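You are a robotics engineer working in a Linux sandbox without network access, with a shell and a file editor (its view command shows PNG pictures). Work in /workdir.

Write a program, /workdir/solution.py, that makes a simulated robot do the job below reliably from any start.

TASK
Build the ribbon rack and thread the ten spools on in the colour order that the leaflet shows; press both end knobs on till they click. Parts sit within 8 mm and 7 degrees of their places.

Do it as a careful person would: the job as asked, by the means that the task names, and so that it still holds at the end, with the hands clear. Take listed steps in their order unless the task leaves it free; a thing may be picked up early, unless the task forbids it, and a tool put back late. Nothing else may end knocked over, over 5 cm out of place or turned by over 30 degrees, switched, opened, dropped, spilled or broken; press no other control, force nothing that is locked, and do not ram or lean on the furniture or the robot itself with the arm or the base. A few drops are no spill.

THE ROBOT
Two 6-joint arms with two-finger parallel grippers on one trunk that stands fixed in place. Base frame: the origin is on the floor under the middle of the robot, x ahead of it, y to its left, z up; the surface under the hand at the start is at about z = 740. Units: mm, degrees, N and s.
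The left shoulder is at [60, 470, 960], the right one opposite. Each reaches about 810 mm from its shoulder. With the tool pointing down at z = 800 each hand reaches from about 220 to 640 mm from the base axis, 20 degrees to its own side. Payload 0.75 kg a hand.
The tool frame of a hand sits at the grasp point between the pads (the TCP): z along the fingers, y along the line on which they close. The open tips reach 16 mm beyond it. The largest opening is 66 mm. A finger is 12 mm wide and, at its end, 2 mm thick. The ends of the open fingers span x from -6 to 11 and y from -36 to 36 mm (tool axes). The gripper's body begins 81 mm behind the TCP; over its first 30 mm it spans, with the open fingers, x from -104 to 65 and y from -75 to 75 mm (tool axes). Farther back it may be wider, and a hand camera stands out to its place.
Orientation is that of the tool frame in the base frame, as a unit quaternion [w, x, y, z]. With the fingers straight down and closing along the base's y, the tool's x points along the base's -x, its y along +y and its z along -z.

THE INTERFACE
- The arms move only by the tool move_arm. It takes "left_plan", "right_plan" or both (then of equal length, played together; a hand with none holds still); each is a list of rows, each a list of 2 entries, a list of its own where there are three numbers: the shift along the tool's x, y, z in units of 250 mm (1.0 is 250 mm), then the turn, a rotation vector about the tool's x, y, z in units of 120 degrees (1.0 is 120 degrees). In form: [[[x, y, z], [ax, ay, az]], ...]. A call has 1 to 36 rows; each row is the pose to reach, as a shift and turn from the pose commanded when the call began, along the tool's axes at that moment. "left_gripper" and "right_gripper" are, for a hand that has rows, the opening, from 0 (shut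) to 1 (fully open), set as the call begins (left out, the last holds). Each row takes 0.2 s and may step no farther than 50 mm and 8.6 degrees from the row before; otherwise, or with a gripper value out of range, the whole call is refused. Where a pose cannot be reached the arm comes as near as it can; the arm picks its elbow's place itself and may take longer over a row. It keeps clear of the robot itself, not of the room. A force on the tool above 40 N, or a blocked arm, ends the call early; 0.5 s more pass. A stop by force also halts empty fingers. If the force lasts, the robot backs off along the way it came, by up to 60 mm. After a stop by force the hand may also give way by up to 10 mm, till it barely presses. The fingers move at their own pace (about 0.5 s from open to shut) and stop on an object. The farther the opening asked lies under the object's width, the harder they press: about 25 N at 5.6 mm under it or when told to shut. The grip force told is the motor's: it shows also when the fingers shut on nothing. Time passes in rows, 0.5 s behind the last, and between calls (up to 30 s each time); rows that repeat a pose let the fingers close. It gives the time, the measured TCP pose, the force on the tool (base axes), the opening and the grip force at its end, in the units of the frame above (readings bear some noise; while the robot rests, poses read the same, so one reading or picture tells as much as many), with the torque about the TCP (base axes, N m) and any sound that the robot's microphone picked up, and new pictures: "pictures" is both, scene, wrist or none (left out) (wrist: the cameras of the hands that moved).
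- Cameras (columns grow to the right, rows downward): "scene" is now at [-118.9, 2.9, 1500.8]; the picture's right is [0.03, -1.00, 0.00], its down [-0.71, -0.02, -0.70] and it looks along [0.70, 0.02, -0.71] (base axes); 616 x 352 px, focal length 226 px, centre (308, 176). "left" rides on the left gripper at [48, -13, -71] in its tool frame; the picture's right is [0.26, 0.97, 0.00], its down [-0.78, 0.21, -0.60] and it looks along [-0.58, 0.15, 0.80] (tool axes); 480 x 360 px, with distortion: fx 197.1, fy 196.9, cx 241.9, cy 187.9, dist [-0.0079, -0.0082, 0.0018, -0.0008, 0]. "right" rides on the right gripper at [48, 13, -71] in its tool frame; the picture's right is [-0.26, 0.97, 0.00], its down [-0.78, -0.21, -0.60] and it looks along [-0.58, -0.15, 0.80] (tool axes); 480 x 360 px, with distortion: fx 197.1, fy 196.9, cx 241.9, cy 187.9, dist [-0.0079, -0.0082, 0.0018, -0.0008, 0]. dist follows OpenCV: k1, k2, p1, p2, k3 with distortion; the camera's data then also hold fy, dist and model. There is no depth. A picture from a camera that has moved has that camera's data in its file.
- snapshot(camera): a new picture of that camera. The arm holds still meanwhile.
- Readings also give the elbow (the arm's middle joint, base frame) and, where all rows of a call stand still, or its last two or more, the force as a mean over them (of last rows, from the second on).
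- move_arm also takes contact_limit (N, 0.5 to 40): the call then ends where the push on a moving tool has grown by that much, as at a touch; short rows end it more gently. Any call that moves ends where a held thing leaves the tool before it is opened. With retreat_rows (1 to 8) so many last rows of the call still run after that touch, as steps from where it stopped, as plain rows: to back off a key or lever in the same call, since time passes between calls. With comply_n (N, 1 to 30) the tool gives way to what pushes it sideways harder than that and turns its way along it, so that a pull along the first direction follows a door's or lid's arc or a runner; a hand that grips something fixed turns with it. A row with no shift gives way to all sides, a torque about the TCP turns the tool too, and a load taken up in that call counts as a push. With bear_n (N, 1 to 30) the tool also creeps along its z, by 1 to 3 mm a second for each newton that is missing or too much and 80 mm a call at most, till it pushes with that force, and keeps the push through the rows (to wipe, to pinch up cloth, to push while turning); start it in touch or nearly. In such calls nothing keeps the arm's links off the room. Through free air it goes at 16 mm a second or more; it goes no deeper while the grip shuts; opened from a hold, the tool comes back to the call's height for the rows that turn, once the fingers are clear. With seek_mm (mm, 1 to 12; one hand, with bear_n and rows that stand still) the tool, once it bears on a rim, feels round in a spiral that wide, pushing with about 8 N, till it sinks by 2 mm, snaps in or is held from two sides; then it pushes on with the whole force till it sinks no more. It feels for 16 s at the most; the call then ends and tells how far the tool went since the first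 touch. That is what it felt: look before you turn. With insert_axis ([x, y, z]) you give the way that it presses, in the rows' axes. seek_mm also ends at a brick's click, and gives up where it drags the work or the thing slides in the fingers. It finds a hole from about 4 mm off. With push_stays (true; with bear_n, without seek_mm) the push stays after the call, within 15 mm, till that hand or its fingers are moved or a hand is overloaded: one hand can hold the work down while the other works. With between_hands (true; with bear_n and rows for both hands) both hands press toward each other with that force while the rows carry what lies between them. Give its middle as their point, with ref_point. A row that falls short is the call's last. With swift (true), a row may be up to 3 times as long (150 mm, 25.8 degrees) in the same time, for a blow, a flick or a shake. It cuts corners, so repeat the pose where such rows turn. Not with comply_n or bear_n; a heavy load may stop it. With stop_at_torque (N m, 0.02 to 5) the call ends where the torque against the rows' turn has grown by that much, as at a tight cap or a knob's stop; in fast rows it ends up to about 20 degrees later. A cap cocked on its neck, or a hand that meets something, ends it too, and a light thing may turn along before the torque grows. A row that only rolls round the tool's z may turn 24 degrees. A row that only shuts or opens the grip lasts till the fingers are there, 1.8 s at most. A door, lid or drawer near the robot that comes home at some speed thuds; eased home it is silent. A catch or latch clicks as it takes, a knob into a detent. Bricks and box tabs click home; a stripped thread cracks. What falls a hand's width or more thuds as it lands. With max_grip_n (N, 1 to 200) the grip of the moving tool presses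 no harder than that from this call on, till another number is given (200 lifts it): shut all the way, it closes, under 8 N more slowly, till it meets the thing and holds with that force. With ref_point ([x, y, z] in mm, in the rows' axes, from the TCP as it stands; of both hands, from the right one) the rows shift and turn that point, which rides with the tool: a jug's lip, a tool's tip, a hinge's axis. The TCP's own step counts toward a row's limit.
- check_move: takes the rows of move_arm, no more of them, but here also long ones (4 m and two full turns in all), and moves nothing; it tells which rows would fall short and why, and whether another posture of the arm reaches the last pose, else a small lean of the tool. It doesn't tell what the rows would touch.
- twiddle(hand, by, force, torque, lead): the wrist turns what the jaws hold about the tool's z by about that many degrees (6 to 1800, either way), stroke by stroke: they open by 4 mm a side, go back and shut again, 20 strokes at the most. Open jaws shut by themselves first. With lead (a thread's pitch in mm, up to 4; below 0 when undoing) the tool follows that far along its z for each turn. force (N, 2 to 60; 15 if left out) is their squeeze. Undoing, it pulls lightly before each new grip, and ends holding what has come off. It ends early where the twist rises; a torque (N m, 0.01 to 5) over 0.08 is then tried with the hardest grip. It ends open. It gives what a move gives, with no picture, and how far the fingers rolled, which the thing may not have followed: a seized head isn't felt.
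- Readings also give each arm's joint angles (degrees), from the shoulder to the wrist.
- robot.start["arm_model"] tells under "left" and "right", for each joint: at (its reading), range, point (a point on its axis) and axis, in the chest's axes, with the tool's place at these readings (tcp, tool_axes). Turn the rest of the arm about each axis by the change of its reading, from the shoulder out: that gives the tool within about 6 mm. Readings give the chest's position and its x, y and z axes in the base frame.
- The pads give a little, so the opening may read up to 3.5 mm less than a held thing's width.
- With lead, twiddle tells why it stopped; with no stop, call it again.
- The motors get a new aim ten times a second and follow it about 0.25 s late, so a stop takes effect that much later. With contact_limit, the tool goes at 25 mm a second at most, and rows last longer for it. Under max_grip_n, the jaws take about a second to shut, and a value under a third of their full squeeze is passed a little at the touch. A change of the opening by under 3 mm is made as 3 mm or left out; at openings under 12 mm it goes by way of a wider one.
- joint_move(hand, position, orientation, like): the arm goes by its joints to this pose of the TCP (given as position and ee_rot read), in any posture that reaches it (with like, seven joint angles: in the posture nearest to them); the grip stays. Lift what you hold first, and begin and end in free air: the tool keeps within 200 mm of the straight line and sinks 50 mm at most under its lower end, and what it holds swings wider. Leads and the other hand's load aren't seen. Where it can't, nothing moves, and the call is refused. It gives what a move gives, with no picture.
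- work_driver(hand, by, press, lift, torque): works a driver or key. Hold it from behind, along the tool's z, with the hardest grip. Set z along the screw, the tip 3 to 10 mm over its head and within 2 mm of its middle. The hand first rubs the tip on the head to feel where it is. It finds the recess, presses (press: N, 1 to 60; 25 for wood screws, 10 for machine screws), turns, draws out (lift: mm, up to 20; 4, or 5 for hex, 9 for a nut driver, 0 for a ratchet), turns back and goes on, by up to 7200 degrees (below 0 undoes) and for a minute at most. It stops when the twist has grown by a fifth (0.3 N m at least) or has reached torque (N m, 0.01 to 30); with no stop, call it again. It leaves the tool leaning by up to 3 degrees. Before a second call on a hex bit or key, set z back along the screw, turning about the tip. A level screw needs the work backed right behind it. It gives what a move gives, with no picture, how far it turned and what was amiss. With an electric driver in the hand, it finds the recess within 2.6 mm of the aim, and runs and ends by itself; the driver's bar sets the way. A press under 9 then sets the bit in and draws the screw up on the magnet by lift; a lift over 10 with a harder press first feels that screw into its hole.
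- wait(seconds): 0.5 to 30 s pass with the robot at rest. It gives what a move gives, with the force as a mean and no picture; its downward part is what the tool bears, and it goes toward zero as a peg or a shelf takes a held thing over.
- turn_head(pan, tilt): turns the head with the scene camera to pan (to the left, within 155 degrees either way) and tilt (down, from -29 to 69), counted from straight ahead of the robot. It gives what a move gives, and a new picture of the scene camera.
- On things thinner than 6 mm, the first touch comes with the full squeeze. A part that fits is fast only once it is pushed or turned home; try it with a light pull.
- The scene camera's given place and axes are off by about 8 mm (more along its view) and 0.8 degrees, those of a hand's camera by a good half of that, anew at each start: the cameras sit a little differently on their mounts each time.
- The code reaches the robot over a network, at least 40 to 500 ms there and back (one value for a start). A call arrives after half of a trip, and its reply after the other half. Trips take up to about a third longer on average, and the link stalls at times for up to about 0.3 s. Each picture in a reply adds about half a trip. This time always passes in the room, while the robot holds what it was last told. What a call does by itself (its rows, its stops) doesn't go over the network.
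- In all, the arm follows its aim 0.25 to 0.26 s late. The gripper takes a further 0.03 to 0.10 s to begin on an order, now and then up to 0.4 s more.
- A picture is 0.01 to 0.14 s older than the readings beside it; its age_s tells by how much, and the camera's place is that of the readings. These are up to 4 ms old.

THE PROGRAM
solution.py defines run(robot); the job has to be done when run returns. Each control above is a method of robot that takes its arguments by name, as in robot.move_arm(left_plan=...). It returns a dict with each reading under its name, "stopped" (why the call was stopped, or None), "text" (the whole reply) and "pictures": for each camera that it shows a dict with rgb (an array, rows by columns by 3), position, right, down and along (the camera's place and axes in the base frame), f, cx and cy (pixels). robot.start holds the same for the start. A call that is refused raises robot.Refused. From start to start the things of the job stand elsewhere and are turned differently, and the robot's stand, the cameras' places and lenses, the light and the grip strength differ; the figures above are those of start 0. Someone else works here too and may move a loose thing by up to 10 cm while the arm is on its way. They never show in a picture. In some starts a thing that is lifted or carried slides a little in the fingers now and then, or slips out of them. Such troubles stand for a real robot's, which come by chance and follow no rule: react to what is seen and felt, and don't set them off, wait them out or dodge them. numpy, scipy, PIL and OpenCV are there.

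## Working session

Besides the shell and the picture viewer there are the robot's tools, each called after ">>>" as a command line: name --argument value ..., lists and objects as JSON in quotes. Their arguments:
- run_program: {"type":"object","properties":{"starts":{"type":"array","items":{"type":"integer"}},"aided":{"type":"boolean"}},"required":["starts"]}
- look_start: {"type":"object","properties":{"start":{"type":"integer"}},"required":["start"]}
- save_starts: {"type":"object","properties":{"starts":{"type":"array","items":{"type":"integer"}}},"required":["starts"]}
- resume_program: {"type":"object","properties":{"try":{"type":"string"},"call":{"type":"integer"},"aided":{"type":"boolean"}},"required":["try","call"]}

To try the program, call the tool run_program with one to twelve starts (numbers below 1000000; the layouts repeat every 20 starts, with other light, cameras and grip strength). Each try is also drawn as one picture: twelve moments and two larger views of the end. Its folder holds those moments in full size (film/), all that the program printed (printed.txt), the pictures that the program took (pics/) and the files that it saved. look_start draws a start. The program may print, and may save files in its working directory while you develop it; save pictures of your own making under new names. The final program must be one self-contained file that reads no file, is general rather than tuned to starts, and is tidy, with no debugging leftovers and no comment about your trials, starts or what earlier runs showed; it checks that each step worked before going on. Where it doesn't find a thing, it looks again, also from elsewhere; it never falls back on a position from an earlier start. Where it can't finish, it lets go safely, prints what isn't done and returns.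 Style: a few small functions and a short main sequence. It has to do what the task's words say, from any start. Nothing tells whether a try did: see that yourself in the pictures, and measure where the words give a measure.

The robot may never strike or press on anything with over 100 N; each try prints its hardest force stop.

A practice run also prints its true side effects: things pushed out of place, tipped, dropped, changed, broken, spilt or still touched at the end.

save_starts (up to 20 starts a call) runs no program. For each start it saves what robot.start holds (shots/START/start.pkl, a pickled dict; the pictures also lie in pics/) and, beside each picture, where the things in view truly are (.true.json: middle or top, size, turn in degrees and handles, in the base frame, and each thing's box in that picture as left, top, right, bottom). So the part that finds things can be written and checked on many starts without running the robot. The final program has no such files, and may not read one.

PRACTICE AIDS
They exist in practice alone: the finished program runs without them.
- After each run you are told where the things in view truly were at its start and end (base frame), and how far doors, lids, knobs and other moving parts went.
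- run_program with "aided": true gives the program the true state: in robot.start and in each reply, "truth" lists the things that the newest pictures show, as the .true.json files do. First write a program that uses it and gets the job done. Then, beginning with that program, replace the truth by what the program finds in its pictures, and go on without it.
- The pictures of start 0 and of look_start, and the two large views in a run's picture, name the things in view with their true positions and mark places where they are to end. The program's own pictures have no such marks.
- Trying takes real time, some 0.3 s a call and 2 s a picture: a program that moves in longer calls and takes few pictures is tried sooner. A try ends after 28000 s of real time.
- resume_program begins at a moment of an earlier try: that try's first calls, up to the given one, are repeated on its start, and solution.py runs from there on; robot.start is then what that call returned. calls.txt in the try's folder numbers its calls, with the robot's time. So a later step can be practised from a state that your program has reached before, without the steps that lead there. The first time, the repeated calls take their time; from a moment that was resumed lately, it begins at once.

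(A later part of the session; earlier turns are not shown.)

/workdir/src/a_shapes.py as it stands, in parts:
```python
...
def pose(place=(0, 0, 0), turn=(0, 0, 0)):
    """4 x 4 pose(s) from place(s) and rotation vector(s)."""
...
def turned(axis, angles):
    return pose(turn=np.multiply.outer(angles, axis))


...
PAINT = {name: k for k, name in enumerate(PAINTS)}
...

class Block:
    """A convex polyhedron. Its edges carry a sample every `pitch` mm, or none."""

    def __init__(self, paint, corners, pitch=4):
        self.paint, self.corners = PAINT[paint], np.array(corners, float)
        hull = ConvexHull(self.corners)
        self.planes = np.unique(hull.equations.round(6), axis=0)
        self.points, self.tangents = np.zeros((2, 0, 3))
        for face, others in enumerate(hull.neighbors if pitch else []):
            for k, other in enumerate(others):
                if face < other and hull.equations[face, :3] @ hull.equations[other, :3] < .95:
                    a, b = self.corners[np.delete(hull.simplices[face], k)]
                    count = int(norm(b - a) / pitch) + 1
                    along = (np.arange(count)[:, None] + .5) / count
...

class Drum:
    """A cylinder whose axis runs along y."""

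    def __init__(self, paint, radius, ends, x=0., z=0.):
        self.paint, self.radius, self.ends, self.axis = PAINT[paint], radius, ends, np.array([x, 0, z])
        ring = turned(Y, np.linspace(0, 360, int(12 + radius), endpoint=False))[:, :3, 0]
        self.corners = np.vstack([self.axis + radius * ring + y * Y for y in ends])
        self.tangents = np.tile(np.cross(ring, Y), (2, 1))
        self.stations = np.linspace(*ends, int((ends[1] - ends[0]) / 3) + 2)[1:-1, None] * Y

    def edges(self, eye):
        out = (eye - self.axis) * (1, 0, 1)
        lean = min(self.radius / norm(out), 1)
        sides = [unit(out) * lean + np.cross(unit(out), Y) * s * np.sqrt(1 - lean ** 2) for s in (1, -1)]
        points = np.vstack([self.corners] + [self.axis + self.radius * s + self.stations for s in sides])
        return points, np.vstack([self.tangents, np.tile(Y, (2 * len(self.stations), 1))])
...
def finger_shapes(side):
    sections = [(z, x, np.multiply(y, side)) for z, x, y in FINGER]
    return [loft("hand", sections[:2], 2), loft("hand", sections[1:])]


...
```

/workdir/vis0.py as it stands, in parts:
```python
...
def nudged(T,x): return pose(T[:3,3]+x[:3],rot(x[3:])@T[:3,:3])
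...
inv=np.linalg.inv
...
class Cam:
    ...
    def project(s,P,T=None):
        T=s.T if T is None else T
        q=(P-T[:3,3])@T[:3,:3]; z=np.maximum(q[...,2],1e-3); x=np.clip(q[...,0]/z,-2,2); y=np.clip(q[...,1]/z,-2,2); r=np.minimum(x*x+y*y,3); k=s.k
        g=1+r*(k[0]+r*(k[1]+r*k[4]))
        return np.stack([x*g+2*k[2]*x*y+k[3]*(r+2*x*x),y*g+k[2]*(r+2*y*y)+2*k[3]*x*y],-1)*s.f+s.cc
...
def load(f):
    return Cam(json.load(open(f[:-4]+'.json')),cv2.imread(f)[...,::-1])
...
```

View /workdir/view/a.png

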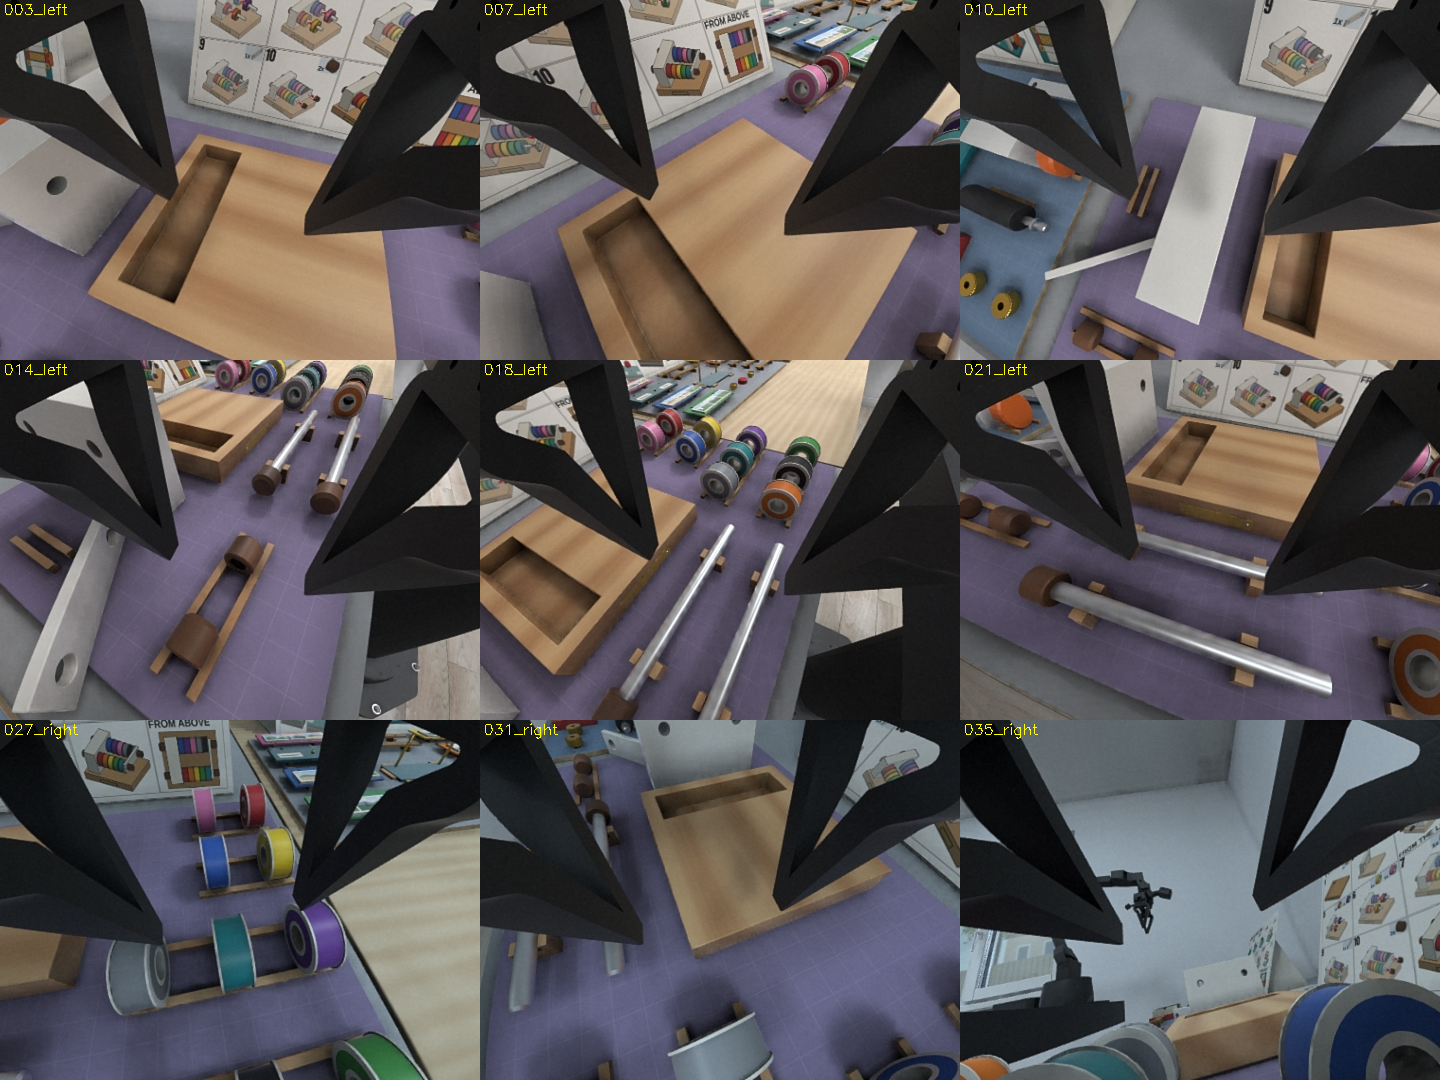

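View /workdir/view/b.png

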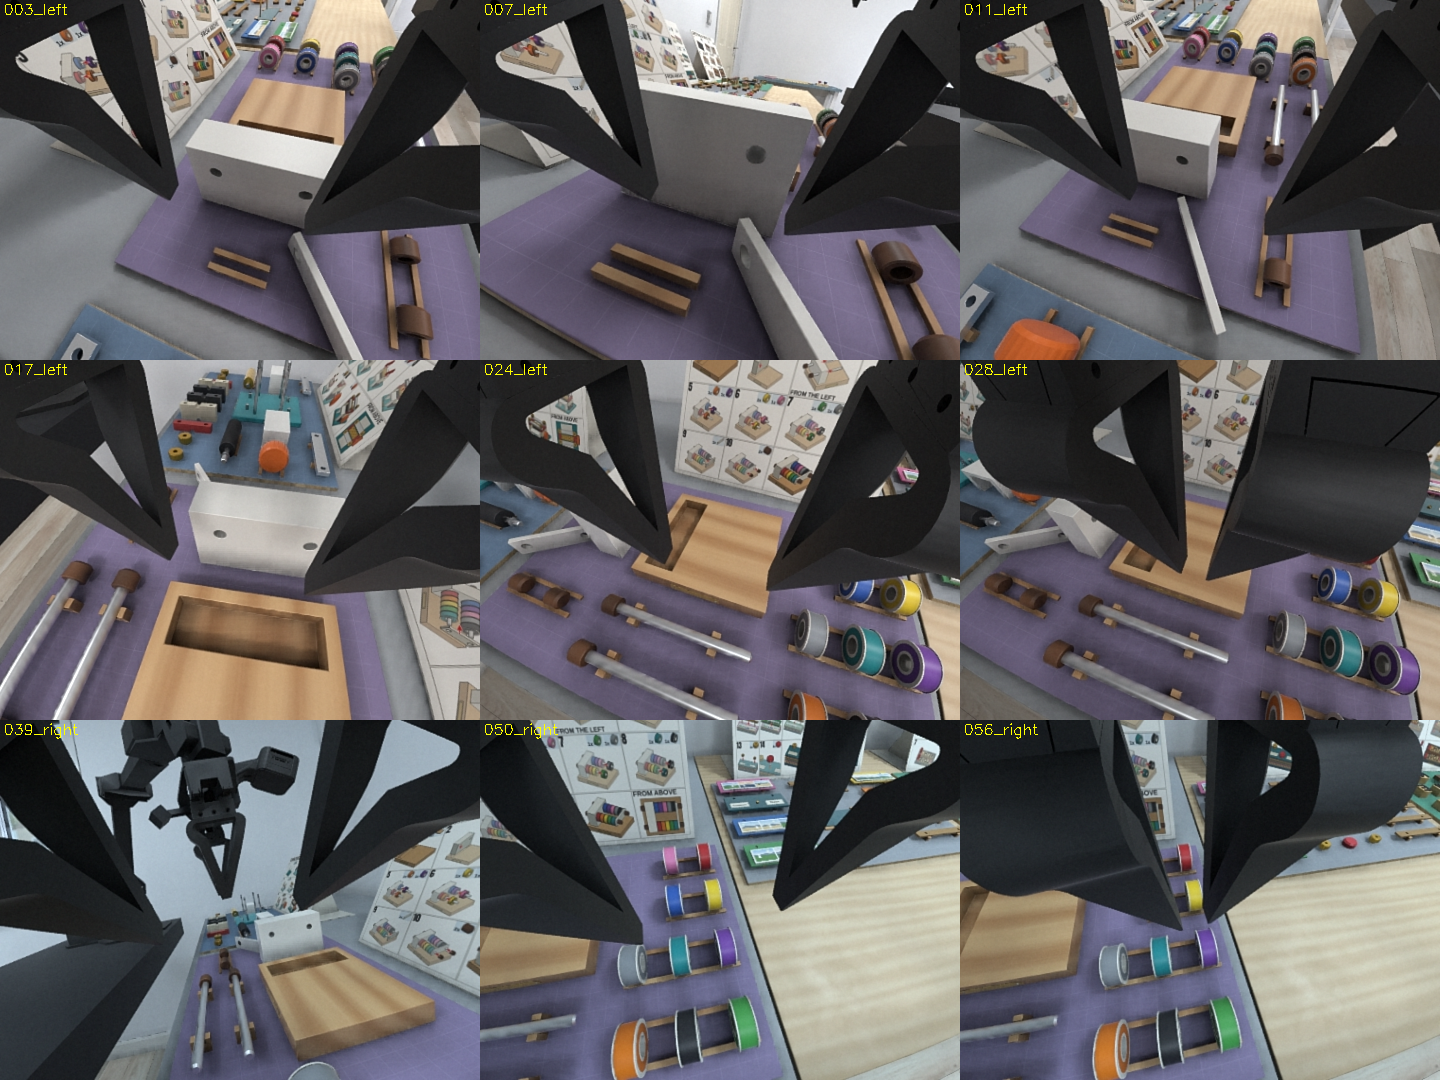

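```bash
cd /workdir && df -h . | tail -1; du -sh runs; python - <<'E'
import pickle
L=pickle.load(open('runs/006_start0/log.pkl','rb'))
print(L[3]['r']['text']); print(L[3]['r'].keys())
print([ (e['side'],e['r'][e['side']+'_opening'],list(e['r']['pictures'])) for e in L])
E
head -12 runs/006_start0/calls.txt | cut -c1-200; python t5.py | grep -A1 "+base"; cat tile.py; cat solution.py
```

```text
/dev/vda        252G  1.5G   80G   2% /
88M	runs
time: 9.7
left_position: [481.8, 319.8, 853.5]
left_ee_rot: [0.006, 0.705, 0.709, -0.004]
left_contact_force: [1.0, -0.1, 2.5]
left_mean force: [0.66, 0.47, 2.65]
left_wrist_torque: [0.06, 0.11, -0.15]
left_opening: 66.1
left_finger_force: 0.0
left_joint angles: [19.3, 26.3, 0.0, 93.6, 0.8, 59.7, -70.9]
left_elbow: [236.0, 408.9, 1203.1]
right_position: [298.8, -300.4, 1049.2]
right_ee_rot: [-0.001, 0.0, 1.0, 0.004]
right_contact_force: [4.1, 3.9, 1.4]
right_mean force: [3.98, 3.55, 2.2]
right_wrist_torque: [-0.06, 0.04, -0.11]
right_opening: 66.1
right_finger_force: 0.1
right_joint angles: [35.0, -12.6, 0.0, 105.8, 0.5, 86.6, 35.0]
right_elbow: [54.0, -474.2, 1266.1]
left joints allow a turn about the tool's z of: [100.0, -240.0]
chest position: [-0.0, 0.1, 959.8]
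chest axes: [[1.0, 0.0, 0.0], [0.0, 1.0, 0.0], [0.0, 0.0, 1.0]]
head pan, tilt: [1.9, 45.5]
dict_keys(['stopped', 'text', 'time', 'left_position', 'left_ee_rot', 'left_contact_force', 'left_mean force', 'left_wrist_torque', 'left_opening', 'left_finger_force', 'left_joint angles', 'left_elbow', 'right_position', 'right_ee_rot', 'right_contact_force', 'right_mean force', 'right_wrist_torque', 'right_opening', 'right_finger_force', 'right_joint angles', 'right_elbow', "left joints allow a turn about the tool's z of", 'chest position', 'chest axes', 'head pan, tilt', 'pictures'])
[('right', 66.1, []), ('left', 66.1, ['left']), ('left', 66.1, ['left']), ('left', 66.1, ['left']), ('left', 66.1, ['left']), ('left', 66.1, ['left']), ('left', 66.1, ['left']), ('left', 66.1, ['left']), ('left', 66.1, ['left']), ('left', 66.1, ['left']), ('left', 66.1, ['left']), ('left', 66.1, ['left']), ('left', 66.1, ['left']), ('left', 66.1, ['left']), ('left', 66.1, ['left']), ('left', 66.1, ['left']), ('left', 66.1, ['left']), ('left', 50.2, ['left']), ('left', 33.1, ['left']), ('left', 23.9, ['left']), ('left', 12.2, ['left']), ('left', 0.0, ['left']), ('right', 66.1, []), ('left', 65.7, []), ('right', 66.1, ['right']), ('left', 65.7, []), ('right', 66.1, ['right']), ('left', 65.7, []), ('right', 66.1, ['right']), ('left', 0.0, []), ('right', 66.1, ['right']), ('left', 0.0, []), ('right', 66.1, ['right']), ('left', 0.0, []), ('right', 66.1, ['right']), ('left', 0.0, []), ('right', 66.1, ['right']), ('right', 50.2, ['right']), ('right', 33.1, ['right']), ('right', 23.9, ['right']), ('right', 12.2, ['right']), ('right', 0.0, ['right'])]
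1 1.9 s move_arm
2 4.1 s move_arm
3 7.9 s move_arm
4 9.7 s move_arm
5 11.8 s move_arm
6 13.4 s move_arm
7 16.6 s move_arm
8 18.2 s move_arm
9 21.4 s move_arm
10 25.8 s move_arm
11 27.8 s move_arm
12 29.7 s move_arm
left +base rms [0.34 0.3  0.27 0.2  0.09 0.08]
    [ 0.43 -0.05  0.25 -1.45 -2.14  4.26] [-1.47  0.37 -0.33 -0.16 -0.63 -0.02] [-5.62 -0.99  0.66  0.03  0.08 -0.03]
--
right +base rms [0.52 0.76 1.3  0.22 0.17 0.07]
    [-0.07  0.37 -0.48 -0.58  1.47 -2.81] [-0.08 -2.4   2.66  0.01  0.32  0.  ] [ 2.33  0.45 -0.13 -0.37  0.12 -0.05]
import cv2,sys,numpy as np
# usage: tile.py out scale cols [-r] files...
out=sys.argv[1]; sc=float(sys.argv[2]); cols=int(sys.argv[3]); fs=sys.argv[4:]
rot=False
if fs[0]=='-r': rot=True; fs=fs[1:]
ims=[]
for f in fs:
    im=cv2.imread(f)
    if rot: im=cv2.rotate(im,cv2.ROTATE_180)
    im=cv2.resize(im,None,fx=sc,fy=sc,interpolation=cv2.INTER_CUBIC if sc>1 else cv2.INTER_AREA)
    cv2.putText(im,f.split('/')[-1][:-4],(3,14),0,0.5,(0,255,255),1)
    ims.append(im)
h=max(i.shape[0] for i in ims); w=max(i.shape[1] for i in ims)
rows=(len(ims)+cols-1)//cols
o=np.zeros((rows*h,cols*w,3),np.uint8)
for k,im in enumerate(ims):
    o[k//cols*h:k//cols*h+im.shape[0],k%cols*w:k%cols*w+im.shape[1]]=im
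cv2.imwrite(out,o)
import sys; sys.path.insert(0,'/workdir')
from dev import *
from t4 import K,I,qR,pose
import time
def run(robot):
    t0=time.time()
    L=Arm(robot,'left'); k=K(robot.start,'left'); out=[]
    Rr=Arm(robot,'right'); Rr.go([300,-400,1050],DOWN,quiet=True)
    for p,R in [([350,300,900],DOWN),([520,60,900],Rz(-50)@Ry(-25)@DOWN)]:
        r=L.go(p,R,hold=2,quiet=True)
        q0=k.ik(pose(p,R),np.array(r['left_joint angles'])[I])
        for s in list(np.arange(0,3.01,.2))+list(np.arange(2.8,-1.01,-.2))+[-1,-1,2,2,-1,1,0.5,0,3,0]:
            qc=q0+s*np.array([.5,-1,1,1,1,1]); T=k.fk(qc)
            r=L.go(T[:3,3],T[:3,:3],quiet=True)
            q=np.array(r['left_joint angles'])[I]
            qm=k.ik(pose(r['left_position'],qR(r['left_ee_rot'])),q)
            out.append(np.r_[qc-q0,qm-q0,q-q0,r['left_contact_force']])
    np.save('ramp.npy',out); print(time.time()-t0)
```

```bash
cd /workdir && ls src && python - <<'E'
import re
s=open('src/a_shapes.py').read()

# shapes get a bounding sphere
s=s.replace('''class Block:
    """A convex polyhedron. Its edges carry a sample every `pitch` mm, or none."""

    def __init__(self, paint, corners, pitch=4):
        self.paint, self.corners = PAINT[paint], np.array(corners, float)
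''','''class Shape:
    def __init__(self, paint, corners):
        self.paint, self.corners = PAINT[paint], np.array(corners, float)
        self.middle = (self.corners.min(0) + self.corners.max(0)) / 2
        self.bound = norm(self.corners - self.middle, axis=1).max()


class Block(Shape):
    """A convex polyhedron. Its edges carry a sample every `pitch` mm, or none."""

    def __init__(self, paint, corners, pitch=4):
        super().__init__(paint, corners)
''')
s=s.replace('''class Drum:
    """A cylinder whose axis runs along y."""

    def __init__(self, paint, radius, ends, x=0., z=0.):
        self.paint, self.radius, self.ends, self.axis = PAINT[paint], radius, ends, np.array([x, 0, z])
        ring = turned(Y, np.linspace(0, 360, int(12 + radius), endpoint=False))[:, :3, 0]
        self.corners = np.vstack([self.axis + radius * ring + y * Y for y in ends])
''','''class Drum(Shape):
    """A cylinder whose axis runs along y."""

    def __init__(self, paint, radius, ends, x=0., z=0.):
        self.radius, self.ends, self.axis = radius, ends, np.array([x, 0, z])
        ring = turned(Y, np.linspace(0, 360, int(12 + radius), endpoint=False))[:, :3, 0]
        super().__init__(paint, np.vstack([self.axis + radius * ring + y * Y for y in ends]))
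''')
open('src/a_shapes.py','w').write(s)
E
cat > t8.py <<'E'
# finger silhouettes against the model
import sys,pickle; sys.path.insert(0,'src')
from a_shapes import *
import vis0
L=pickle.load(open('runs/006_start0/log.pkl','rb'))
ims=[]
for k in (16,18,21,38,39,41):
    e=L[k]; s=e['side']; r=e['r']; p=r['pictures'][s]
    c=vis0.Cam(p,p['rgb']); q=r[s+'_ee_rot']
    Tm=vis0.pose(r[s+'_position'],vis0.Rot.from_quat([q[1],q[2],q[3],q[0]]).as_matrix())
    Xc=inv(Tm)@c.T0
    Xc=vis0.nudged(Xc,np.array([-1.47,.37,-.33,-.16,-.63,0] if s=='left' else [-.08,-2.4,2.66,0,.32,0]))
    im=cv2.resize((255*(p['rgb'][...,::-1]/255.)**.6).astype(np.uint8),None,fx=1.4,fy=1.4)
    for side in (1,-1):
        for sh in finger_shapes(side):
            b=Block('hand',sh.corners+Y*side*r[s+'_opening']/2,1)
            for u in c.project(b.points,Xc): cv2.circle(im,tuple((u*1.4).astype(int)),1,(0,255,0) if side>0 else (0,0,255),-1)
    ims.append(cv2.rotate(im,cv2.ROTATE_180))
cv2.imwrite('view/a.png',np.vstack([np.hstack(ims[i:i+2]) for i in (0,2,4)]))
E
python t8.py
```

```text
a_shapes.py
```

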